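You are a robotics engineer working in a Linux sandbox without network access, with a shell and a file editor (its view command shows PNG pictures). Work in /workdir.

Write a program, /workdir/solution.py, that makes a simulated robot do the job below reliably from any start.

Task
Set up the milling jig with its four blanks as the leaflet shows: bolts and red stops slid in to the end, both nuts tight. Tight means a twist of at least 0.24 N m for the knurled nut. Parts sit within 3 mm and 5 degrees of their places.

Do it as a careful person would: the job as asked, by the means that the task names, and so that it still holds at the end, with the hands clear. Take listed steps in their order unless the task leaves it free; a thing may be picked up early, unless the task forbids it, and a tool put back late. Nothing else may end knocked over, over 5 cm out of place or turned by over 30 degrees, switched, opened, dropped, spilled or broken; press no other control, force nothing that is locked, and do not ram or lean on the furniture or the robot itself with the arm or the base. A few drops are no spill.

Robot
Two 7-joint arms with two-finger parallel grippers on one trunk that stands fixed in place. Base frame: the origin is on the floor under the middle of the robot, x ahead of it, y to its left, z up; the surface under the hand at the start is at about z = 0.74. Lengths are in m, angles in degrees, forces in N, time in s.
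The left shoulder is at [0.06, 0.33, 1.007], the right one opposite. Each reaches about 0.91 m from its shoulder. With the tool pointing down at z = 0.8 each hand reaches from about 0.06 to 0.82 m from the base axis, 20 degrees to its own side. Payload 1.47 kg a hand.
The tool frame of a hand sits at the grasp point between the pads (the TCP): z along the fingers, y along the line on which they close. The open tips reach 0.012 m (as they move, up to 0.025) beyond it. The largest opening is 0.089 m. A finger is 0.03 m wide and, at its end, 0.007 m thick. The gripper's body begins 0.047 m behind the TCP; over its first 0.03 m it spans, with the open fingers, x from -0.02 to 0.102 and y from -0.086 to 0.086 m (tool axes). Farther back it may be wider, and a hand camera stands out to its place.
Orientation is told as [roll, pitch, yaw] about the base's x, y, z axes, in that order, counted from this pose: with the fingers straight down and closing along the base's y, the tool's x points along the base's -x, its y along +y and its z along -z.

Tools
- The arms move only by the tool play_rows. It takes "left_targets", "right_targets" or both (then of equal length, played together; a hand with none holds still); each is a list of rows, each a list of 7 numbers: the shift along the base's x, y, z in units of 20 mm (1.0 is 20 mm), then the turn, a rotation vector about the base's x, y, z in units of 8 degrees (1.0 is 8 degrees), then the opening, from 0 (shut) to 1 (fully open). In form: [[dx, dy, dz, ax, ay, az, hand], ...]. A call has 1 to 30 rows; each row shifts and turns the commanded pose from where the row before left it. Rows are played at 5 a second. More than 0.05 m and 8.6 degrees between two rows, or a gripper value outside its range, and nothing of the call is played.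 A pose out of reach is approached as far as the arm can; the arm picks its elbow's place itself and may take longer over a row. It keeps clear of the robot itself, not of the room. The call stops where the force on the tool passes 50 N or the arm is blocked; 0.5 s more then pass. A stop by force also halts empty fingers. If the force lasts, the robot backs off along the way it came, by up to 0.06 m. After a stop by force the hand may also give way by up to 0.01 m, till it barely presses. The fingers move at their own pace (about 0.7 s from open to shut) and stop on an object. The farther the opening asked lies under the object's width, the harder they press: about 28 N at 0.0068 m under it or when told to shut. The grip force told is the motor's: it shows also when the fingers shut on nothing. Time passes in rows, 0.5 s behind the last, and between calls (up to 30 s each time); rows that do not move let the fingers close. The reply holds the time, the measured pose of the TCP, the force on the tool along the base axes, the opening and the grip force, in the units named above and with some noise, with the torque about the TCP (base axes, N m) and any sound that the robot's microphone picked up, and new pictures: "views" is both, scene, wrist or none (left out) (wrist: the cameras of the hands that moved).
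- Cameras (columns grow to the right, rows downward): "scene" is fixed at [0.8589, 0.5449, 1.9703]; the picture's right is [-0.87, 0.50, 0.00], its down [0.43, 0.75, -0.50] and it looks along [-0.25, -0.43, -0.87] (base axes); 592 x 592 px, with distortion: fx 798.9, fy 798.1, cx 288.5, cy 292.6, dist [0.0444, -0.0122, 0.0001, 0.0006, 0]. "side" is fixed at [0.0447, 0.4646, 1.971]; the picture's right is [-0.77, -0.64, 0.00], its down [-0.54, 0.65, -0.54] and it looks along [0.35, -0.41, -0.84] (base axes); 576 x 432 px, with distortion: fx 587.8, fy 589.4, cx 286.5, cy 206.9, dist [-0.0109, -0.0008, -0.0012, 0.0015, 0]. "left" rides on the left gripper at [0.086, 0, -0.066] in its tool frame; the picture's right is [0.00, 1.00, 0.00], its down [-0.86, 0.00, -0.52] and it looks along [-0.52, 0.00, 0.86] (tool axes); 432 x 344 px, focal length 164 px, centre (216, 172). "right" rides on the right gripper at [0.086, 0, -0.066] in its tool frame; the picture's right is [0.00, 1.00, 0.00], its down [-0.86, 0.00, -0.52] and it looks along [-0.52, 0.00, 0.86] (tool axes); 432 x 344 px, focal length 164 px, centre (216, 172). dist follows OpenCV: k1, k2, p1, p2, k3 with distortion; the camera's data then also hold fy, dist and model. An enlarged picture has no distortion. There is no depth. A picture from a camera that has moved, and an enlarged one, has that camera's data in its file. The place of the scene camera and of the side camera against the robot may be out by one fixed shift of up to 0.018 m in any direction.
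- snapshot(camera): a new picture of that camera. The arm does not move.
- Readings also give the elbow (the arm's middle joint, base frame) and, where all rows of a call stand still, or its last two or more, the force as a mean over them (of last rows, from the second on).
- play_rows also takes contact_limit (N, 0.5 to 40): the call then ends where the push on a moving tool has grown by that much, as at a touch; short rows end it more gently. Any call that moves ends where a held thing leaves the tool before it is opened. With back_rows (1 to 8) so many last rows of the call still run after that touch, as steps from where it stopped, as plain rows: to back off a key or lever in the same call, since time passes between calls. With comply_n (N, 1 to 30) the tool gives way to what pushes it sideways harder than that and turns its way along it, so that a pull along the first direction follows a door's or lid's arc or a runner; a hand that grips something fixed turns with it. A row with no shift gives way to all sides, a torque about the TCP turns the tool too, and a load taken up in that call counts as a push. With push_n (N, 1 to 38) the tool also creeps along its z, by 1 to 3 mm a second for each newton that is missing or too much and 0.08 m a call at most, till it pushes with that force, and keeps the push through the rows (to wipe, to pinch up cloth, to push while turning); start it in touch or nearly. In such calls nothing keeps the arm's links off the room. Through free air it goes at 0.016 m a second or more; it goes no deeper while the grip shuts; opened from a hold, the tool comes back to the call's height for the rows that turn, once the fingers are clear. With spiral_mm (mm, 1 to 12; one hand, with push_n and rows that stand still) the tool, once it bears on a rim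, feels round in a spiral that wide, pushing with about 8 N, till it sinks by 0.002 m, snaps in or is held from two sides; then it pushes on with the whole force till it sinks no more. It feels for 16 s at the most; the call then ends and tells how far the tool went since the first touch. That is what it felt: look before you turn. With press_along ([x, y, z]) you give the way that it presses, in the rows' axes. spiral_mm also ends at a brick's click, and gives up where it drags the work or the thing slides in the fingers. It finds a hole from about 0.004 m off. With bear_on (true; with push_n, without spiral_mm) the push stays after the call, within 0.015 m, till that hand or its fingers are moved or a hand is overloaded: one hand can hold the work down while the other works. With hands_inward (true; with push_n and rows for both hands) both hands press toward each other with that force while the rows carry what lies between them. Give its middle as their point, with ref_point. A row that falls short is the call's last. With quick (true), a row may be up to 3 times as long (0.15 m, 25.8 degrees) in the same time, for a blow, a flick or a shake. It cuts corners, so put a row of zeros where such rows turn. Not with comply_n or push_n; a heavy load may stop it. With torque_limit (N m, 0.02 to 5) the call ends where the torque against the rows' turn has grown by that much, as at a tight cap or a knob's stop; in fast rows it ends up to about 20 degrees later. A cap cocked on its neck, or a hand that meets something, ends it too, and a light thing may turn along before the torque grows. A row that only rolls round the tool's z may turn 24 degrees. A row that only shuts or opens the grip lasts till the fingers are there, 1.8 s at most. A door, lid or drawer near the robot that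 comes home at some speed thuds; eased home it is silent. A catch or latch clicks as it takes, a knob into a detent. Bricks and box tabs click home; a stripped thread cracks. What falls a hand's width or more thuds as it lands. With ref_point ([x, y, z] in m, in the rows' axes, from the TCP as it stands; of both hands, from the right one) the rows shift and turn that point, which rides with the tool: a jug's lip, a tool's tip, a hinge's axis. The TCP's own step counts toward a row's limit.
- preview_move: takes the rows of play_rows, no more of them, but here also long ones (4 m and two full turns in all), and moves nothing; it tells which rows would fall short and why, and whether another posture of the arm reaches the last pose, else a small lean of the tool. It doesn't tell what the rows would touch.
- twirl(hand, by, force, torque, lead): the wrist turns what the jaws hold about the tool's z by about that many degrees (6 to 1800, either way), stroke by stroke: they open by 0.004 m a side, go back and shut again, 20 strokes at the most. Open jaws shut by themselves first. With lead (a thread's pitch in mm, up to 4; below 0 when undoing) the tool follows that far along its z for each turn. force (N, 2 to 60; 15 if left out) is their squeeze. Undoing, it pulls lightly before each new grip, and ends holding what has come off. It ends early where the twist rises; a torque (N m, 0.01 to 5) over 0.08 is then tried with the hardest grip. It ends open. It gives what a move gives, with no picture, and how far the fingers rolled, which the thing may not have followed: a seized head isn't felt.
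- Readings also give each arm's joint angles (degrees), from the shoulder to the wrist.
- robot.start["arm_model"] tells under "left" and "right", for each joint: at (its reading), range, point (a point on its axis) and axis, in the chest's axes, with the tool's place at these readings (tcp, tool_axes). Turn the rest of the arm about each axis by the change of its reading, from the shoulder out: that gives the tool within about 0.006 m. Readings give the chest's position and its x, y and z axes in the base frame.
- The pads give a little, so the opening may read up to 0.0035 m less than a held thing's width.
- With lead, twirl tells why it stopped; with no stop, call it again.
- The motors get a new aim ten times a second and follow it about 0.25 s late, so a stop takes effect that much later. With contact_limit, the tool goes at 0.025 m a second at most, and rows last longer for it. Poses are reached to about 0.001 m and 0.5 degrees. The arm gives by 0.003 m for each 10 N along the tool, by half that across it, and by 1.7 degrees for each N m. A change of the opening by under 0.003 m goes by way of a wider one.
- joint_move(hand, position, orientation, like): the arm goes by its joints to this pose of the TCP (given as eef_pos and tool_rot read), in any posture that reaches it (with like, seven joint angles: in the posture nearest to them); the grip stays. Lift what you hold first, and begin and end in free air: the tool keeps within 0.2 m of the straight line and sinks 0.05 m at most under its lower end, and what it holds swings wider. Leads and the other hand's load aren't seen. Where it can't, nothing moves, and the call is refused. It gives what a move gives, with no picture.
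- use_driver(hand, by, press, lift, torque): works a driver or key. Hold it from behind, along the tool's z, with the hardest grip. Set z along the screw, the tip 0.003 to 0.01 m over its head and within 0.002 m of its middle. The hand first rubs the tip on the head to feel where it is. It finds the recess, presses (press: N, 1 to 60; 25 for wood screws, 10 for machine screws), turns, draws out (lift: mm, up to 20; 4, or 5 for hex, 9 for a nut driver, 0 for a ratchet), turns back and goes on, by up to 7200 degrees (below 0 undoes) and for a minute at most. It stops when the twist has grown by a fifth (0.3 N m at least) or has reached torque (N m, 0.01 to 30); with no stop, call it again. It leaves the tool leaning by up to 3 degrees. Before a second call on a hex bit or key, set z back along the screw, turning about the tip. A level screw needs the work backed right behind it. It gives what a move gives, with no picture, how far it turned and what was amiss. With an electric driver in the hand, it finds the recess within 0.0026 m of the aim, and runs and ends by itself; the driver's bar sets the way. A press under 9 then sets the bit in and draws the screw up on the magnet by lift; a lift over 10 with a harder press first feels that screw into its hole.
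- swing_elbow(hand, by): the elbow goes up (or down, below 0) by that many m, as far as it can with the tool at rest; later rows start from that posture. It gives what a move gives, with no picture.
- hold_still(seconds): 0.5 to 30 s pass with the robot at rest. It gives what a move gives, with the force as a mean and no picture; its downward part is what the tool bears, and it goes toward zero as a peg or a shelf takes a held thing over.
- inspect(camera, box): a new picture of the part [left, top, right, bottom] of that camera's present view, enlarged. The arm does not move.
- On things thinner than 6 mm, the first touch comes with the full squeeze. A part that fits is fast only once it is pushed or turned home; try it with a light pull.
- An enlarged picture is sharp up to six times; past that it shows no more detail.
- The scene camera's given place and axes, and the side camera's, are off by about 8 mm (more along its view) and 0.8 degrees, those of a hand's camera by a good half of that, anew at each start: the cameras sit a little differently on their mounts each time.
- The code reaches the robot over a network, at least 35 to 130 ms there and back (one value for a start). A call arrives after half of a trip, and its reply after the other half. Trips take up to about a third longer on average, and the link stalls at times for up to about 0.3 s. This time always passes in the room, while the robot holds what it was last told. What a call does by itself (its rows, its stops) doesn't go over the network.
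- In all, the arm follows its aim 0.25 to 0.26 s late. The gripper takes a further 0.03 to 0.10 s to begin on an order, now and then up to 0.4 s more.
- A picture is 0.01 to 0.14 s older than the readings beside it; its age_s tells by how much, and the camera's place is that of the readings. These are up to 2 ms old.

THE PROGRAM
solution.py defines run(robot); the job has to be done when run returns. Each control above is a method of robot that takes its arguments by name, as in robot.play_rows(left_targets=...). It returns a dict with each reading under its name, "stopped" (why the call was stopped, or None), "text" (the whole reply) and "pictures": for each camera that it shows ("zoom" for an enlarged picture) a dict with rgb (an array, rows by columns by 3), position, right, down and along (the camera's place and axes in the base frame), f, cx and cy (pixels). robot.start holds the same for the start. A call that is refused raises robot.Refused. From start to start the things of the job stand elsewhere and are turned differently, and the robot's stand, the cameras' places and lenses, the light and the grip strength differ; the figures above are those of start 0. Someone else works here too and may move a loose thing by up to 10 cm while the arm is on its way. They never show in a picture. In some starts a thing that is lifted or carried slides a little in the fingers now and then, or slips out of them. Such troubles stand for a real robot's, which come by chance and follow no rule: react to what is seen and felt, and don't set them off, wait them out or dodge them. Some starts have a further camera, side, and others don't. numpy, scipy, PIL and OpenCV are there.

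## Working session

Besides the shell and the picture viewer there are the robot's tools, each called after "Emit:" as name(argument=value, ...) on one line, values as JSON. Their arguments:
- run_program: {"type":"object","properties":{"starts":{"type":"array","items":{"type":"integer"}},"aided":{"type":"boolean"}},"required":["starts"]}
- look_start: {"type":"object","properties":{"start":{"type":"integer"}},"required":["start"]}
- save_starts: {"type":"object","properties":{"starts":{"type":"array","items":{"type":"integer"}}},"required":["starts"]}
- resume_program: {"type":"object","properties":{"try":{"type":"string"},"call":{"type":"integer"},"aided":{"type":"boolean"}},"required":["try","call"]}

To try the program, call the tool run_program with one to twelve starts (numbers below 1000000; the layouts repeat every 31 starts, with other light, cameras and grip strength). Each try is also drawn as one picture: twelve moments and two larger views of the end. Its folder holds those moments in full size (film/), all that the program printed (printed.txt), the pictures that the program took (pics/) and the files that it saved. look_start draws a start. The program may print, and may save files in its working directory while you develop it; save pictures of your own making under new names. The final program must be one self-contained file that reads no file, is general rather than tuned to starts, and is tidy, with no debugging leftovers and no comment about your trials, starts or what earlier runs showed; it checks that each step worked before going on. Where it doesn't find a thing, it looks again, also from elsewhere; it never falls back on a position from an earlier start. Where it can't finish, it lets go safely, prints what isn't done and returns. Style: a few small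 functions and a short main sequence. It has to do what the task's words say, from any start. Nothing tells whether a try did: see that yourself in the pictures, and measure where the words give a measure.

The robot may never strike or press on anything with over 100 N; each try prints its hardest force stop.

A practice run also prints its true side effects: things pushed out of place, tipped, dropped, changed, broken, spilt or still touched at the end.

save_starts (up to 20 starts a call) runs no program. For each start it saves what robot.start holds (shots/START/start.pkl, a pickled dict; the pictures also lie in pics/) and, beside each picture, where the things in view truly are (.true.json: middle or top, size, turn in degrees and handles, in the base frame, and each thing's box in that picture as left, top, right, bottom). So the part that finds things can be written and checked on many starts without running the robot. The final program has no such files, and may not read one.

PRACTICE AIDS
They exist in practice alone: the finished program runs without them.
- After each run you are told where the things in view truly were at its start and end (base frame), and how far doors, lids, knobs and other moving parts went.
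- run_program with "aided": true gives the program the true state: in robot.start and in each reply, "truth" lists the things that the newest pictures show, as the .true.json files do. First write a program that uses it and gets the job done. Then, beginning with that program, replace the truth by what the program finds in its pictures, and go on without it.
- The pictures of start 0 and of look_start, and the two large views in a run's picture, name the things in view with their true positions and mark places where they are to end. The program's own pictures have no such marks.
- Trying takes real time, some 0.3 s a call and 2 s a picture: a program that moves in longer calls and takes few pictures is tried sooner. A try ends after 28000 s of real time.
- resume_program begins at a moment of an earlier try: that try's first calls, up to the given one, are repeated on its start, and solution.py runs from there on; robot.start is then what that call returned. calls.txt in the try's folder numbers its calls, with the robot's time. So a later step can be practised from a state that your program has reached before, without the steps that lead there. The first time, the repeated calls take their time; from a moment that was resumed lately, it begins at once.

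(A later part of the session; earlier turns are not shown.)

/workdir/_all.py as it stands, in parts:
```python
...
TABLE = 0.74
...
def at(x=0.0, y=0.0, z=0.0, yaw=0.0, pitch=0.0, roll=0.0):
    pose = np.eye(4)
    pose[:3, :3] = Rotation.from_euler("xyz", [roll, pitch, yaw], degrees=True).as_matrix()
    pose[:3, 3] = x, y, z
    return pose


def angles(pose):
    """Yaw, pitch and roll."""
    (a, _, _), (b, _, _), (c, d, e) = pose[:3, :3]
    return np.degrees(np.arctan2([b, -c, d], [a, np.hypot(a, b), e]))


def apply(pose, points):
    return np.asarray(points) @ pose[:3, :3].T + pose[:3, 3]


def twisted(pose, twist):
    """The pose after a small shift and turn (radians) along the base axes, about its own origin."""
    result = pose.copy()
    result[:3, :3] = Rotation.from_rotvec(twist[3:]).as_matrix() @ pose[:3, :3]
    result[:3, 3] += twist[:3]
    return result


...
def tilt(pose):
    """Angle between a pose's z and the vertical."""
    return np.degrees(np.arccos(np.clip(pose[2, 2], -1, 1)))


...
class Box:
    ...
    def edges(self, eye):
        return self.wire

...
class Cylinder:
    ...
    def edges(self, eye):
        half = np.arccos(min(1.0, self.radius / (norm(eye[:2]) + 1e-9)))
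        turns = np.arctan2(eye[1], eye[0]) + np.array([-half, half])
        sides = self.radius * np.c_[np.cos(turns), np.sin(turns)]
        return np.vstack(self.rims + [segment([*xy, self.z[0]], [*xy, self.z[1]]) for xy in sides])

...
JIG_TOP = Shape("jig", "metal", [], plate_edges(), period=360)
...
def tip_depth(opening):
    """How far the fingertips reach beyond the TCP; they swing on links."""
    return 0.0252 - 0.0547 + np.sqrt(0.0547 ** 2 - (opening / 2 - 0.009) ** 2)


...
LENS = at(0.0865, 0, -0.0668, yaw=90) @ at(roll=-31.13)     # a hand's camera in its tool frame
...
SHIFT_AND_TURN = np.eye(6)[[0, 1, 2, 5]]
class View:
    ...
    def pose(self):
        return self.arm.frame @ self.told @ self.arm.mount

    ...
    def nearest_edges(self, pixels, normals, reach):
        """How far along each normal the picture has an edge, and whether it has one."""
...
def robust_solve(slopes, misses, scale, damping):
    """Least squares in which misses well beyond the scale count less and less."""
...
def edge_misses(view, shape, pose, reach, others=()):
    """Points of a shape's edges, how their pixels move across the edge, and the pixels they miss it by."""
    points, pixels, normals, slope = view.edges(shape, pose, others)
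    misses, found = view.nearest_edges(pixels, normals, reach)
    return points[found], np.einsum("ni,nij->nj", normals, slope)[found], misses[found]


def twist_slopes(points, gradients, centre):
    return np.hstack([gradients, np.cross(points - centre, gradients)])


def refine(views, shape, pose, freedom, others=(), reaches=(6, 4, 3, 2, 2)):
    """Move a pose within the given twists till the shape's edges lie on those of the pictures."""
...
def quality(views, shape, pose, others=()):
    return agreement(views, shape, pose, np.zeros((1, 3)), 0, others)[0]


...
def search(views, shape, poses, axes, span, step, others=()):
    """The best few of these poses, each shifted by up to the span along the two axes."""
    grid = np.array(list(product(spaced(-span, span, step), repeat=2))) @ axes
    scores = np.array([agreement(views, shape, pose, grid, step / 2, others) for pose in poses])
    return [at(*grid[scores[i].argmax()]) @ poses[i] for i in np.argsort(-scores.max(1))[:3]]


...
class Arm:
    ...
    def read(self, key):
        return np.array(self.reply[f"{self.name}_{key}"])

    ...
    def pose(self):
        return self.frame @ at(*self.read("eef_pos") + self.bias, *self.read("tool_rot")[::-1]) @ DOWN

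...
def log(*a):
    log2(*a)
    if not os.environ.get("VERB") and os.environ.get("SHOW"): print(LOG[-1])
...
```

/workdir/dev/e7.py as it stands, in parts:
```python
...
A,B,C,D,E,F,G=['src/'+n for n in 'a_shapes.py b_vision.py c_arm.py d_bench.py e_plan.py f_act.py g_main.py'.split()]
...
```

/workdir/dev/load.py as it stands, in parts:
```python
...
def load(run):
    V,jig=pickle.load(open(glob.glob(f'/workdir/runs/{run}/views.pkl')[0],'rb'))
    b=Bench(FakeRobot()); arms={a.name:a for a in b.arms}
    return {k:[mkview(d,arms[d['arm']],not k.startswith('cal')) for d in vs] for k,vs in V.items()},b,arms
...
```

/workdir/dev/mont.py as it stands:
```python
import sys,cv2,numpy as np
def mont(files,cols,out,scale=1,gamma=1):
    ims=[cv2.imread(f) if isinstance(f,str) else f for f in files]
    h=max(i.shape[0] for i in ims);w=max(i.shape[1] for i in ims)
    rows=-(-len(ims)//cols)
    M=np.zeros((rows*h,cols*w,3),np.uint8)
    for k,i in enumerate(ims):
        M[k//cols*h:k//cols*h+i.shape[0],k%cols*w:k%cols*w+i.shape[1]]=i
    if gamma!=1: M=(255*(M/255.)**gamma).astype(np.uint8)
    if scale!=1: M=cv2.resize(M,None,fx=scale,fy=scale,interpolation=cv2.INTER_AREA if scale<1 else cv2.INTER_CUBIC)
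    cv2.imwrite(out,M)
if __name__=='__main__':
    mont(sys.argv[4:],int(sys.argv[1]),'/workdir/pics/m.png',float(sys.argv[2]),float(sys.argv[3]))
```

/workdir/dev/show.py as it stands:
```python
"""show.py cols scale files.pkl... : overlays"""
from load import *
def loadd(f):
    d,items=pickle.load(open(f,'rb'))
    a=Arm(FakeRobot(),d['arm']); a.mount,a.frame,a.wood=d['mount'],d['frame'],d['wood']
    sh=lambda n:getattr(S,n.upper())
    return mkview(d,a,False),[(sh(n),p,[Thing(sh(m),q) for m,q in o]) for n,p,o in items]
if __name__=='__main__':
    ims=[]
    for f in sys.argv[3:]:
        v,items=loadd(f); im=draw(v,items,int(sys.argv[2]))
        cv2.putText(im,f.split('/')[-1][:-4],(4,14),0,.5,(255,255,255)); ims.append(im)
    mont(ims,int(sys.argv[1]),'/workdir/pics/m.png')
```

```bash
cd /workdir && sed -i "s/if b.startswith('PLAN')/if b.startswith('PLAN') and 'shove' not in b/" dev/brief.py && cat dev/brief.py | head -14 | cut -c1-150; grep calibrated runs/030_start142/log.txt | cut -c1-200; python dev/brief.py 030_start142 | grep -vE "recognise|found|missing" | cut -c1-150 | head -32; ls runs/030_start142 | grep washer | tr '\n' ' '; cd dev; python show.py 4 1 $(ls ../runs/030_start142/*washer* | grep -E "sight|measure" | head -8)
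```

```text
"""one line per move"""
import sys,glob,re
for r in sys.argv[1:]:
  for f in sorted(glob.glob(f'/workdir/runs/{r}*/log.txt')):
    print('==',f.split('/')[-2]); cur=''; surveyed=False; last=''
    num=lambda s:[float(x) for x in re.findall(r'-?\d+\.?\d*(?:e[-+]?\d+)?',s)]
    for l in open(f):
        t=l[:5].strip(); b=l[16:].strip(); w=b.split(' ')[0]
        if w=='PLAN':
            if cur.strip(): print(cur)
            m=re.match(r'PLAN (\w+) +(\w+) +room +(\S+) .*lean +(\d+) w (\d+) shift (\d+)',b)
            cur='%4s %-6s %s r%s L%s w%s s%s%s'%(t,m[1],m[2][0],m[3],m[4],m[5],m[6],b[b.index(' ASIDE'):] if 'ASIDE' in b else '')
        elif w=='measure': n=num(b); cur+=' |m %.1f,%.1f %.0fd q%.2f'%(n[0],n[1],n[3],n[4])
        elif w=='hold': n=num(b); cur+=' |h %.1f,%.1f,%.1f %.0f,%.0f,%.0f q%.2f/%.2f/%.2f'%tuple(n[:9])
   31   26    2 calibrated left [ 1.0063  0.2393 -0.0929] [ 0.2525 -4.7812  0.0563] [-0.0159 -0.0468 -0.0994] [640.9982 -49.1384 740.4288] [ 0.0243  0.0559 -0.0394] [0.9164 0.8884 0.8944]
   64   48    3 calibrated right [-0.8282  0.2437 -0.0072] [-0.0785 -2.546   7.6592] [ 0.0513 -0.3002  0.0947] [639.4634 -49.5171 739.0429] [ 0.1794  0.4272 -0.0078] [0.9266 0.897 0.8924]
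== 030_start142
  66 bolt   r r7.0 L0 w10 s0 |m -1.0,-0.4 -3d q0.75 |h -0.1,0.4,-0.0 -0,0,0 q0.66/0.55/0.47 j1.1 q0.82 apr 0.2,-0.1,-0.3 sli 0.3,0.3,-0.8 |m -0.0,0.3 
 109 bolt   r r7.0 L12 w10 s0 |m 1.8,0.1 -7d q0.69 |h -0.5,0.4,-0.0 3,-0,0 q0.56/0.51/0.41 j1.2 q0.83 apr -0.1,-0.6,0.5 sli 0.0,-0.5,-0.1 |m 0.0,-0.1 
 143 stop   r r7.0 L0 w11 s0 |m 1.5,-0.1 -1d q0.69 |h 0.3,0.7,-0.0 -0,0,-0 q0.57/0.51/0.44 j0.9 q0.84 apr 0.0,0.0,0.1 sli 1.1,-0.1,-0.1 |m 1.0,0.6 2d 
 175 stop   r r7.0 L0 w11 s0 |m 0.9,0.9 -0d q0.68 |h -0.4,-0.2,0.0 0,-0,0 q0.43/0.42/0.35 j0.6 q0.86 apr 0.1,-0.2,1.2 sli -45.0,0.2,0.8 sli 0.3,-0.5,0
 224 pin    r r7.0 L0 w16 s0 |m -0.3,-0.4 0d q0.77 |h 0.0,0.5,-0.0 0,0,0 q0.63/0.55/0.48 j0.6 q0.89 low -0.1,-0.1,0.1 |m -0.4,-0.3 -0d q0.76
 252 liner  r r7.0 L0 w44 s0 |m -0.6,-2.3 0d q0.67 |h 1.2,0.8,-2.0 0,0,-0 q0.59/0.74/0.69 j1.8 q0.81 low 0.1,-0.2,-0.6 |m 1.0,-0.2 -0d q0.84
 277 liner  l r7.0 L0 w44 s0 ASIDE |m -0.0,0.3 0d q0.83 |h -0.5,-0.5,-0.0 -0,-0,0 q0.80/0.75/0.69 set -0.5,-1.6,0.2
 311 liner  r r7.0 L0 w44 s0 |m -1.0,-2.3 0d q0.64 |h 0.6,0.6,-1.3 -0,0,0 q0.69/0.71/0.65 j0.7 q0.75 low -0.0,-0.2,17.1 low -0.0,-0.1,0.0 |m 0.0,-0.1 
 343 liner  l r7.0 L0 w44 s0 |m -1.6,0.3 0d q0.78 |h 0.5,-0.4,-0.0 -0,0,0 q0.75/0.70/0.64 j0.8 q0.79 low 0.5,-0.1,-0.3 |m 1.2,-0.6 -0d q0.90
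 371 liner  l r7.0 L0 w44 s0 |m -0.9,0.3 0d q0.83 |h -0.0,-0.4,-0.0 -0,-0,-0 q0.83/0.78/0.73 j0.6 q0.80 low 0.3,0.0,-0.2 |m 0.6,0.6 -0d q0.90
 397 blank  r r7.0 L0 w58 s0 |m -0.2,-1.9 0d q0.63 |h -0.4,0.3,0.0 -0,-0,0 q0.70/0.63/0.57 j0.6 q0.79 low 0.6,-1.5,-2.1 |m 1.3,-0.3 -0d q0.83
 430 blank  r r7.0 L12 w58 s0 |m 0.4,-0.1 0d q0.74 |h -0.6,0.6,0.0 -0,-0,-0 q0.63/0.63/0.56 j0.4 q0.75 low 0.4,0.3,0.4 |m 0.5,0.6 -0d q0.80
 454 blank  l r7.0 L0 w58 s0 |m 0.5,-0.1 0d q0.73 |h -0.5,-0.7,0.0 0,-0,0 q0.66/0.61/0.53 j0.5 q0.79 low 1.6,-0.3,31.8 low 4.6,-2.4,30.4 low -1.0,1.0,
 503    !! | the left tool went since the first touch: [-0.0008, -0.0006, -0.0002]
       SPIRAL -2.5,1.0,32.6 low 0.7,-1.0,30.5 |h -6.0,0.0,-2.4 0,7,3 q0.27/0.14/0.52 j0.3 q0.79
 510    !! TROUBLE a blank has slid in the fingers
       |h -0.3,-0.2,-0.0 -0,-0,0 q0.77/0.72/0.65 set 0.2,-0.5,0.8
 531 blank  l r7.0 L0 w58 s0 |m 0.7,-0.2 0d q0.71 |h -0.4,-0.5,-0.0 -0,-0,-0 q0.65/0.59/0.53 j0.3 q0.78 low 0.8,-0.9,0.2 |m 0.6,-1.3 -0d q0.79
 556 blank  l r7.0 L0 w58 s0 |m 0.0,0.5 0d q0.69 |h 0.3,-0.5,0.0 0,0,-0 q0.68/0.62/0.56 j0.7 q0.75 low 0.5,-0.3,-0.1 |m 1.2,-0.5 -0d q0.79
 581 clamp  r r7.0 L0 w72 s0 pus 12.9,0.6,1.1 |m 0.1,0.1 1d q0.84 |h -0.3,1.0,0.0 -0,-0,0 q0.82/0.77/0.68 j0.8 q0.83 b1.1,-0.4 q0.58 low -0.4,0.3,-0.3
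 627 clamp  r r7.0 L24 w26 s5 pus 12.8,-0.4,1.3 |m 1.7,0.4 1d q0.82 |h -0.1,0.4,0.0 0,0,-0 q0.67/0.64/0.56 j0.3 q0.81 b-3.0,-3.0 q0.00 low 0.6,1.2,1.2
 671 washer r r7.0 L0 w25 s0 |m -1.7,-1.4 0d q0.71 |h 0.2,0.1,0.0 -0,-0,0 q0.51/0.50/0.39 j0.8 q0.79 b1.1,0.1 q0.41 low 0.4,-0.0,19.6 low -1.0,0.3,12.
 701    !! . play_rows {'right_targets': 2, 'push_n': 12, 'spiral_mm': 3, 'press_along': [0, 0, -1]} [641.4  44.4 877.2] [-149.8    0.8   -0.2] F [-0.
 701    !! | the right tool went since the first touch: [-0.0019, -0.0019, -0.0056]
       SPIRAL -0.6,-0.5,12.6 low -0.5,-0.4,12.4 |h -1.1,0.2,-2.2 -2,19,-11 q0.16/0.20/0.37 j1.1 q0.80 b1.1,0.2 q0.49
 707    !! TROUBLE a washer has slid in the fingers
       |h 0.7,0.0,-0.0 -0,0,-0 q0.59/0.54/0.47 set 1.1,-0.7,0.3
 726 washer r r7.0 L0 w25 s0 |m -1.1,-2.4 0d q0.73 |h -0.4,-0.1,-0.0 -0,0,-0 q0.48/0.45/0.40 j1.1 q0.80 b1.1,0.2 q0.45 low 0.7,0.5,20.0 low 0.3,0.2,18
 755    !! . play_rows {'right_targets': 2, 'push_n': 12, 'spiral_mm': 3, 'press_along': [0, 0, -1]} [639.8  43.1 862.3] [-149.5    1.2   -0. ] F [-0.
 755    !! | the right tool went since the first touch: [-0.0012, -0.0008, -0.0138]
       SPIRAL -1.6,-1.3,-2.3 low -1.2,-1.0,-2.3 |m 0.8,-0.6 -0d q0.74
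d073_measure_washer.pkl d074_hold_washer.pkl d075_sight_washer.pkl d076_hold_washer.pkl d077_sight_washer.pkl d078_hold_washer.pkl d079_recognise_washer.pkl d080_recognise_washer.pkl d081_measure_washer.pkl d082_hold_washer.pkl d083_sight_washer.pkl d084_measure_washer.pkl d085_measure_washer.pkl d086_hold_washer.pkl d087_sight_washer.pkl d088_hold_washer.pkl d089_sight_washer.pkl d090_hold_washer.pkl d091_recognise_washer.pkl d092_recognise_washer.pkl d093_measure_washer.pkl d094_hold_washer.pkl d095_sight_washer.pkl d096_measure_washer.pkl 
```

View /workdir/pics/m.png

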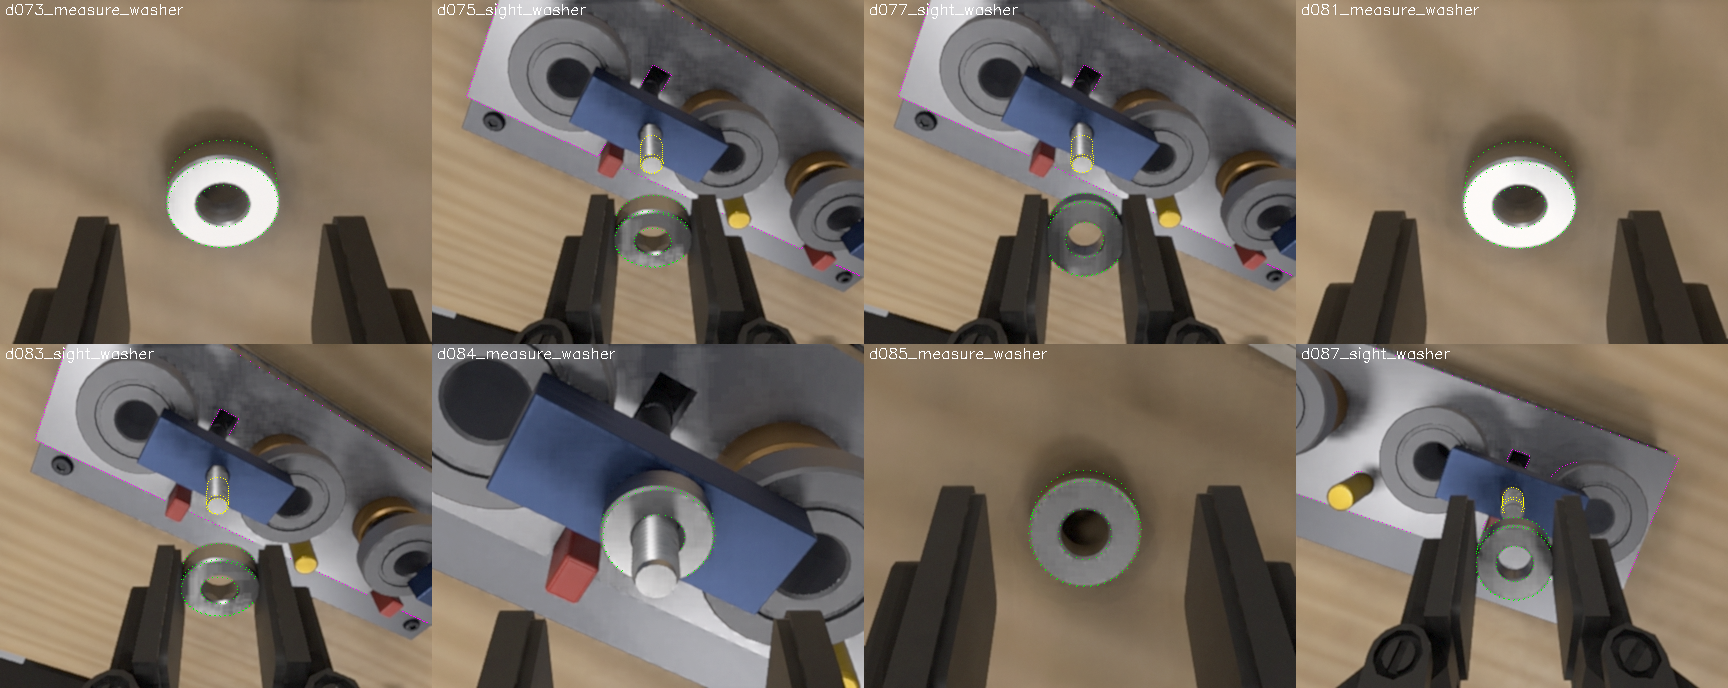

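```bash
cd /workdir/dev && sed -i "s/if w=='PLAN':/if w=='PLAN' and 'shove' not in b:/" brief.py && cat > t25.py <<'EOF'
"""table height as felt at washers against the frame's tilt"""
from load import *
import re
R=[]
for d in sorted(glob.glob('/workdir/runs/02[4589]_*')+glob.glob('/workdir/runs/03*_*')):
    st=sorted(glob.glob(d+'/state*'))
    if not st: continue
    jig,F,L,M,A=pickle.load(open(st[0],'rb')); cur=None
    for l in open(d+'/log.txt'):
        m=re.search(r'PLAN (\w+) +(\w+) +room .*lean +(\d+) w',l)
        if m: cur=m if m[1]=='washer' and m[3]=='0' else None
        if cur and "'contact_limit': 3" in l:
            if 'TOUCH' in l:
                p=np.array(re.search(r'\} \[([^\]]*)\]',l)[1].split(),float)/1000
                fr=A[cur[2]=='right'][1]; dxy=p[:2]-jig[:2,3]
                R.append((p[2]-tip_depth(.035)-TABLE,fr[2,0]*dxy[0],fr[2,1]*dxy[1],*dxy,angles(fr)[1],angles(fr)[2],(p-apply(inv(fr),p))[2]))
            cur=None
R=np.array(R); R[:,[0,1,2,7]]*=1000
print(len(R),'err mean %.2f sd %.2f'%(R[:,0].mean(),R[:,0].std()),np.sort(R[:,0]).round(1)[[0,1,2,3,-4,-3,-2,-1]],'tilt sd',R[:,5:7].std(0),R[:,5:7].mean(0))
for cols in ([1],[2],[1,2],[1,2,3,4],[7],[1,2,7]):
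    X=np.c_[R[:,cols],np.ones(len(R))]; c=np.linalg.lstsq(X,R[:,0],rcond=None)[0]; print(cols,c.round(2),'res sd %.2f'%(R[:,0]-X@c).std())
EOF
python t25.py; cd ..; for r in 028 029 030; do python dev/brief.py $r; done > /tmp/b.txt; for s in pin liner blank clamp washer nut; do echo -n "$s: "; grep -E "^ *[0-9]+ $s " /tmp/b.txt | grep " low" | awk '{print gsub(/ low /,"")}' | sort | uniq -c | tr '\n' ' '; echo; done;  for s in bolt stop; do echo -n "$s: "; grep -E "^ *[0-9]+ $s " /tmp/b.txt | grep " sli" | awk '{print gsub(/ sli /,"")}' | sort -n| uniq -c | tr '\n' ' '; echo; done
```

```text
77 err mean -0.53 sd 1.05 [-2.5 -2.3 -2.3 -2.1  1.   2.5  2.6  3. ] tilt sd [0.1677 0.0618] [-0.0954 -0.0274]
[1] [ 1.52 -0.61] res sd 0.82
[2] [ 0.33 -0.56] res sd 1.05
[1, 2] [ 1.53  0.36 -0.64] res sd 0.82
[1, 2, 3, 4] [ 1.52  0.45 -0.68  0.57 -0.58] res sd 0.81
[7] [0.95 0.24] res sd 0.27
[1, 2, 7] [0.   0.06 0.95 0.23] res sd 0.27
pin:      22 1       6 2       7 3 
liner:     125 1       8 2       7 3 
blank:     133 1       6 2       3 3 
clamp:      53 1       3 2      14 3 
washer:      68 1       5 3 
nut:      69 1       1 3 
bolt:      65 1       3 2       3 3 
stop:      59 1       9 2       2 5       1 7       1 15 
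```

```bash
cd /workdir/dev && cat show.py | head -30 && cat > t26.py <<'EOF'
"""calibration variants on stored views"""
from load import *
def cal(arm,views,jig,free,focal=False,k1=False):
    damp=np.array([1e5]*3+[1e4]*3+[1e5 if i in free and i<3 else 1e4 if i in free else 1e14 for i in range(6)]+[1e3 if focal else 1e14])
    sc=1
    for reach in (6,4,3,2,2,2):
        A=[];B=[]
        for v in views:
            points,pixels,normals,slope=v.edges(JIG_TOP,jig); misses,found=v.nearest_edges(pixels,normals,reach)
            g=np.einsum("ni,nij->nj",normals,slope)
            mount=twist_slopes(points,g,v.pose[:3,3])@np.kron(np.eye(2),v.pose[:3,:3])
            A.append(np.c_[-mount,-twist_slopes(points,g,jig[:3,3]),((pixels-v.centre)*normals).sum(1)][found]); B.append(misses[found])
        A=np.vstack(A);B=np.concatenate(B); step=robust_solve(A,B,reach/4,damp)
        arm.mount=arm.mount@twisted(np.eye(4),step[:6]); arm.frame=twisted(jig,step[6:12])@inv(jig)@arm.frame
        for v in views: v.f*=1+step[12]
        sc*=1+step[12]
    return np.median(abs(B-A@step)),sc
out={}
for d in sorted(glob.glob('/workdir/runs/030_*')):
    r=d.split('/')[-1]; jig,F,L,M,A=pickle.load(open(sorted(glob.glob(d+'/state*'))[0],'rb'))
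    true=np.r_[np.round((jig[0,3]-.04)/.05)*.05+.04,np.round(jig[1,3]/.05)*.05,.74]
    for name,(free,focal) in dict(all=(range(6),0),allf=(range(6),1),xyzw=((0,1,2,5),0),xyzwf=((0,1,2,5),1),xyw=((0,1,5),0),xywf=((0,1,5),1)).items():
        V,b,arms=load(r)
        for arm,a in zip(b.arms,A):
            arm.mount=a[0]; raw=inv(a[1])@jig; arm.frame=jig@inv(at(*raw[:2,3],TABLE,angles(raw)[0]))
            res,sc=cal(arm,V[arm.name]+V['cal'+arm.name],jig,free,focal)
            raw=inv(arm.frame)@jig
            out.setdefault(name,[]).append(np.r_[(raw[:3,3]-true)*1000,angles(raw),res,(sc-1)*100,angles(arm.mount)])
np.set_printoptions(precision=3)
for k,v in out.items(): print('%6s'%k,'mean',np.mean(v,0),'\n         sd ',np.std(v,0))
EOF
time python t26.py
```

```text
"""show.py cols scale files.pkl... : overlays"""
from load import *
def loadd(f):
    d,items=pickle.load(open(f,'rb'))
    a=Arm(FakeRobot(),d['arm']); a.mount,a.frame,a.wood=d['mount'],d['frame'],d['wood']
    sh=lambda n:getattr(S,n.upper())
    return mkview(d,a,False),[(sh(n),p,[Thing(sh(m),q) for m,q in o]) for n,p,o in items]
if __name__=='__main__':
    ims=[]
    for f in sys.argv[3:]:
        v,items=loadd(f); im=draw(v,items,int(sys.argv[2]))
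        cv2.putText(im,f.split('/')[-1][:-4],(4,14),0,.5,(255,255,255)); ims.append(im)
    mont(ims,int(sys.argv[1]),'/workdir/pics/m.png')
   all mean [-0.289  0.213  0.947 -0.059  0.099  0.054  0.405 -0.     0.133 -0.11  -0.012] 
         sd  [0.992 0.89  0.837 0.24  0.227 0.11  0.108 0.    0.364 0.281 0.323]
  allf mean [-0.207  0.237  0.661 -0.028  0.047  0.104  0.408 -0.318  0.077 -0.146  0.026] 
         sd  [1.006 0.836 1.71  0.306 0.253 0.361 0.116 1.106 0.504 0.392 0.36 ]
  xyzw mean [-0.24   0.189  1.031 -0.057  0.     0.     0.409 -0.     0.146 -0.094 -0.015] 
         sd  [1.006 0.886 0.862 0.251 0.    0.    0.113 0.    0.374 0.277 0.319]
 xyzwf mean [-0.156  0.182  0.978 -0.01   0.     0.     0.412 -0.313  0.079 -0.14   0.018] 
         sd  [1.031 0.86  0.86  0.313 0.    0.    0.118 1.09  0.526 0.405 0.374]
   xyw mean [-0.196  0.188  0.    -0.062  0.     0.     0.411 -0.     0.151 -0.094 -0.004] 
         sd  [1.013 0.889 0.    0.268 0.    0.    0.11  0.    0.375 0.284 0.324]
  xywf mean [-0.086  0.189  0.     0.008  0.     0.     0.415 -0.345  0.06  -0.141  0.022] 
         sd  [0.993 0.867 0.    0.252 0.    0.    0.116 1.063 0.48  0.406 0.363]
real	0m47.153s
user	0m46.886s
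sys	0m0.214s
```

```bash
cd /workdir/dev && cat > t27.py <<'EOF'
"""height of parts seen from two sides under calibration variants"""
from show import *
exec(open('t26.py').read().split('out={}')[0])
out={}
for d in sorted(glob.glob('/workdir/runs/030_*')+glob.glob('/workdir/runs/029_*')):
    r=d.split('/')[-1]; jig,F,L,M,A=pickle.load(open(sorted(glob.glob(d+'/state*'))[0],'rb'))
    V,b,arms=load(r); C={'old':{arm.name:a[:2] for arm,a in zip(b.arms,A)}}
    for name,free in dict(xyw=(0,1,5),xy=(0,1)).items():
      for arm,a in zip(b.arms,A):
        arm.mount=a[0]; raw=inv(a[1])@jig; arm.frame=jig@inv(at(*raw[:2,3],TABLE,angles(raw)[0]*(5 in free)))
        cal(arm,V[arm.name]+V['cal'+arm.name],jig,free)
      C[name]={a.name:(a.mount,a.frame) for a in b.arms}
    Fs=sorted(glob.glob(d+'/d*recognise*'))
    for f1,f2 in zip(Fs[::2],Fs[1::2]):
        (v1,it),(v2,_)=loadd(f1),loadd(f2); shape,pose,known=it[0]
        if tilt(pose)>1 or quality([v1,v2],shape,pose,known)<.5: continue
        for name,c in C.items():
            for v in (v1,v2): v.arm.mount,v.arm.frame=c[v.arm.name]
            p=refine([v1,v2],shape,pose,SHIFT_AND_TURN,known,(9,7,5,3,2,2))
            out.setdefault(name,[]).append((p[2,3]-TABLE)*1000)
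    for f in sorted(glob.glob(d+'/d*hold_liner*'))[:2]:
        v,it=loadd(f); shape,pose,_=it[0]; old=v.arm.frame; raw=inv(old)@pose
        for name,c in C.items():
            v.arm.mount,v.arm.frame=c[v.arm.name]
            p=refine([v],shape,v.arm.frame@raw,np.eye(6)[:3],(),(9,7,5,3,2,2))
            out.setdefault(name+'_holdy',[]).append((LENS@inv(v.told)@inv(v.arm.frame)@p)[1,3]*1000)
for k,v in out.items(): print(k,len(v),'mean %.2f sd %.2f'%(np.mean(v),np.std(v)),np.sort(v).round(1)[[0,1,-2,-1]])
EOF
time python t27.py
```

```text
old 77 mean 0.00 sd 0.71 [-2.  -1.5  1.9  2.2]
xyw 77 mean 0.25 sd 0.50 [-2.  -0.7  1.4  1.5]
xy 77 mean 0.32 sd 0.37 [-0.3 -0.3  1.4  1.5]
old_holdy 46 mean -0.00 sd 0.30 [-0.4 -0.4  0.7  0.8]
xyw_holdy 46 mean 0.07 sd 0.37 [-1.5 -0.5  0.6  0.7]
xy_holdy 46 mean 0.01 sd 0.26 [-0.4 -0.3  0.6  0.8]
real	0m45.360s
user	0m45.128s
sys	0m0.203s
```

```bash
cd /workdir/dev && cat > t28.py <<'EOF'
from show import *
exec(open('t26.py').read().split('out={}')[0])
np.set_printoptions(precision=2)
for d in sorted(glob.glob('/workdir/runs/030_*')):
    r=d.split('/')[-1]; jig,F,L,M,A=pickle.load(open(sorted(glob.glob(d+'/state*'))[0],'rb'))
    true=np.r_[np.round((jig[0,3]-.04)/.05)*.05+.04,np.round(jig[1,3]/.05)*.05,.74]
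    V,b,arms=load(r); s=r[9:].ljust(4)
    for arm,a in zip(b.arms,A):
        arm.mount=a[0]; raw0=inv(a[1])@jig; arm.frame=jig@inv(at(*raw0[:2,3],TABLE,angles(raw0)[0]))
        res,sc=cal(arm,V[arm.name]+V['cal'+arm.name],jig,(0,1,5)); raw=inv(arm.frame)@jig
        s+=' | xy %5.1f %5.1f yaw %5.2f res %.2f bias %5.1f %5.1f %5.1f'%(*(raw[:2,3]-true[:2])*1000,angles(raw)[0],res,*a[4]*1000)+' rot %5.2f %5.2f %5.2f'%tuple(angles(arm.mount))
    print(s)
EOF
python t28.py
```

```text
101  | xy  -1.8   0.5 yaw -0.09 res 0.32 bias  -1.6  -0.0   0.3 rot  0.58  0.29  0.41 | xy   1.0  -0.1 yaw -0.04 res 0.52 bias   1.1  -0.5   0.3 rot -0.05 -0.24 -0.35
133  | xy  -0.3   1.4 yaw -0.04 res 0.54 bias  -0.0   1.5   0.2 rot  0.16 -0.31 -0.35 | xy  -0.5  -0.9 yaw -0.03 res 0.34 bias  -0.7  -1.0   0.3 rot  0.77 -0.19 -0.09
137  | xy  -0.6   2.2 yaw  0.05 res 0.46 bias  -0.4   1.6   0.2 rot  0.06 -0.21 -0.10 | xy  -0.5  -0.7 yaw -0.01 res 0.35 bias  -0.4  -1.2   0.3 rot  0.48 -0.09  0.23
138  | xy  -0.3  -0.9 yaw  0.21 res 0.38 bias  -0.5  -1.4   0.1 rot  0.55  0.06 -0.13 | xy   0.7   1.2 yaw -0.01 res 0.36 bias   0.9   0.8   0.2 rot -0.10 -0.38  0.01
139  | xy  -0.4  -0.6 yaw -0.06 res 0.32 bias  -0.4  -1.1  -0.2 rot -0.02  0.27 -0.16 | xy   0.4   0.9 yaw -0.06 res 0.51 bias   0.5   0.8   0.1 rot -0.16 -0.20  0.33
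140  | xy  -1.1   1.0 yaw  0.07 res 0.37 bias  -1.3   0.9   0.1 rot  0.09 -0.04 -0.35 | xy   0.3  -1.4 yaw  0.01 res 0.26 bias   0.6  -1.2   0.4 rot  0.03  0.09  0.35
141  | xy  -3.0   0.1 yaw -1.22 res 0.62 bias  -1.4  -0.2   0.3 rot  1.18 -0.48  0.52 | xy   1.5   0.2 yaw -0.01 res 0.27 bias   1.3  -0.1   0.2 rot -0.10 -0.42  0.23
142  | xy   0.2   0.5 yaw -0.37 res 0.62 bias   1.0   0.2  -0.1 rot  0.29 -0.14  0.01 | xy  -0.8   0.4 yaw -0.08 res 0.55 bias  -0.8   0.2  -0.0 rot  0.08 -0.31  0.07
143  | xy   1.3  -0.1 yaw  0.14 res 0.32 bias   1.3  -0.3   0.0 rot -0.17  0.08 -0.14 | xy  -1.0   0.8 yaw -0.06 res 0.50 bias  -0.9   0.6   0.3 rot -0.02 -0.35  0.01
144  | xy  -1.0  -0.1 yaw  0.07 res 0.31 bias  -1.1  -0.2  -0.1 rot -0.41  0.28  0.66 | xy   1.0  -0.3 yaw -0.06 res 0.35 bias   1.0  -0.3   0.1 rot  0.48 -0.55 -0.15
20   | xy  -0.6   1.6 yaw  0.26 res 0.43 bias  -0.8   1.2   0.2 rot -0.15  0.54 -0.90 | xy   0.3  -0.9 yaw -0.05 res 0.33 bias   0.3  -1.2   0.4 rot -0.49  0.39 -0.11
51   | xy   0.9  -0.8 yaw -0.03 res 0.54 bias   1.0  -0.7   0.0 rot  0.44 -0.27 -0.06 | xy  -0.3   0.5 yaw -0.07 res 0.30 bias  -0.4   0.8   0.2 rot  0.10 -0.08 -0.04
```

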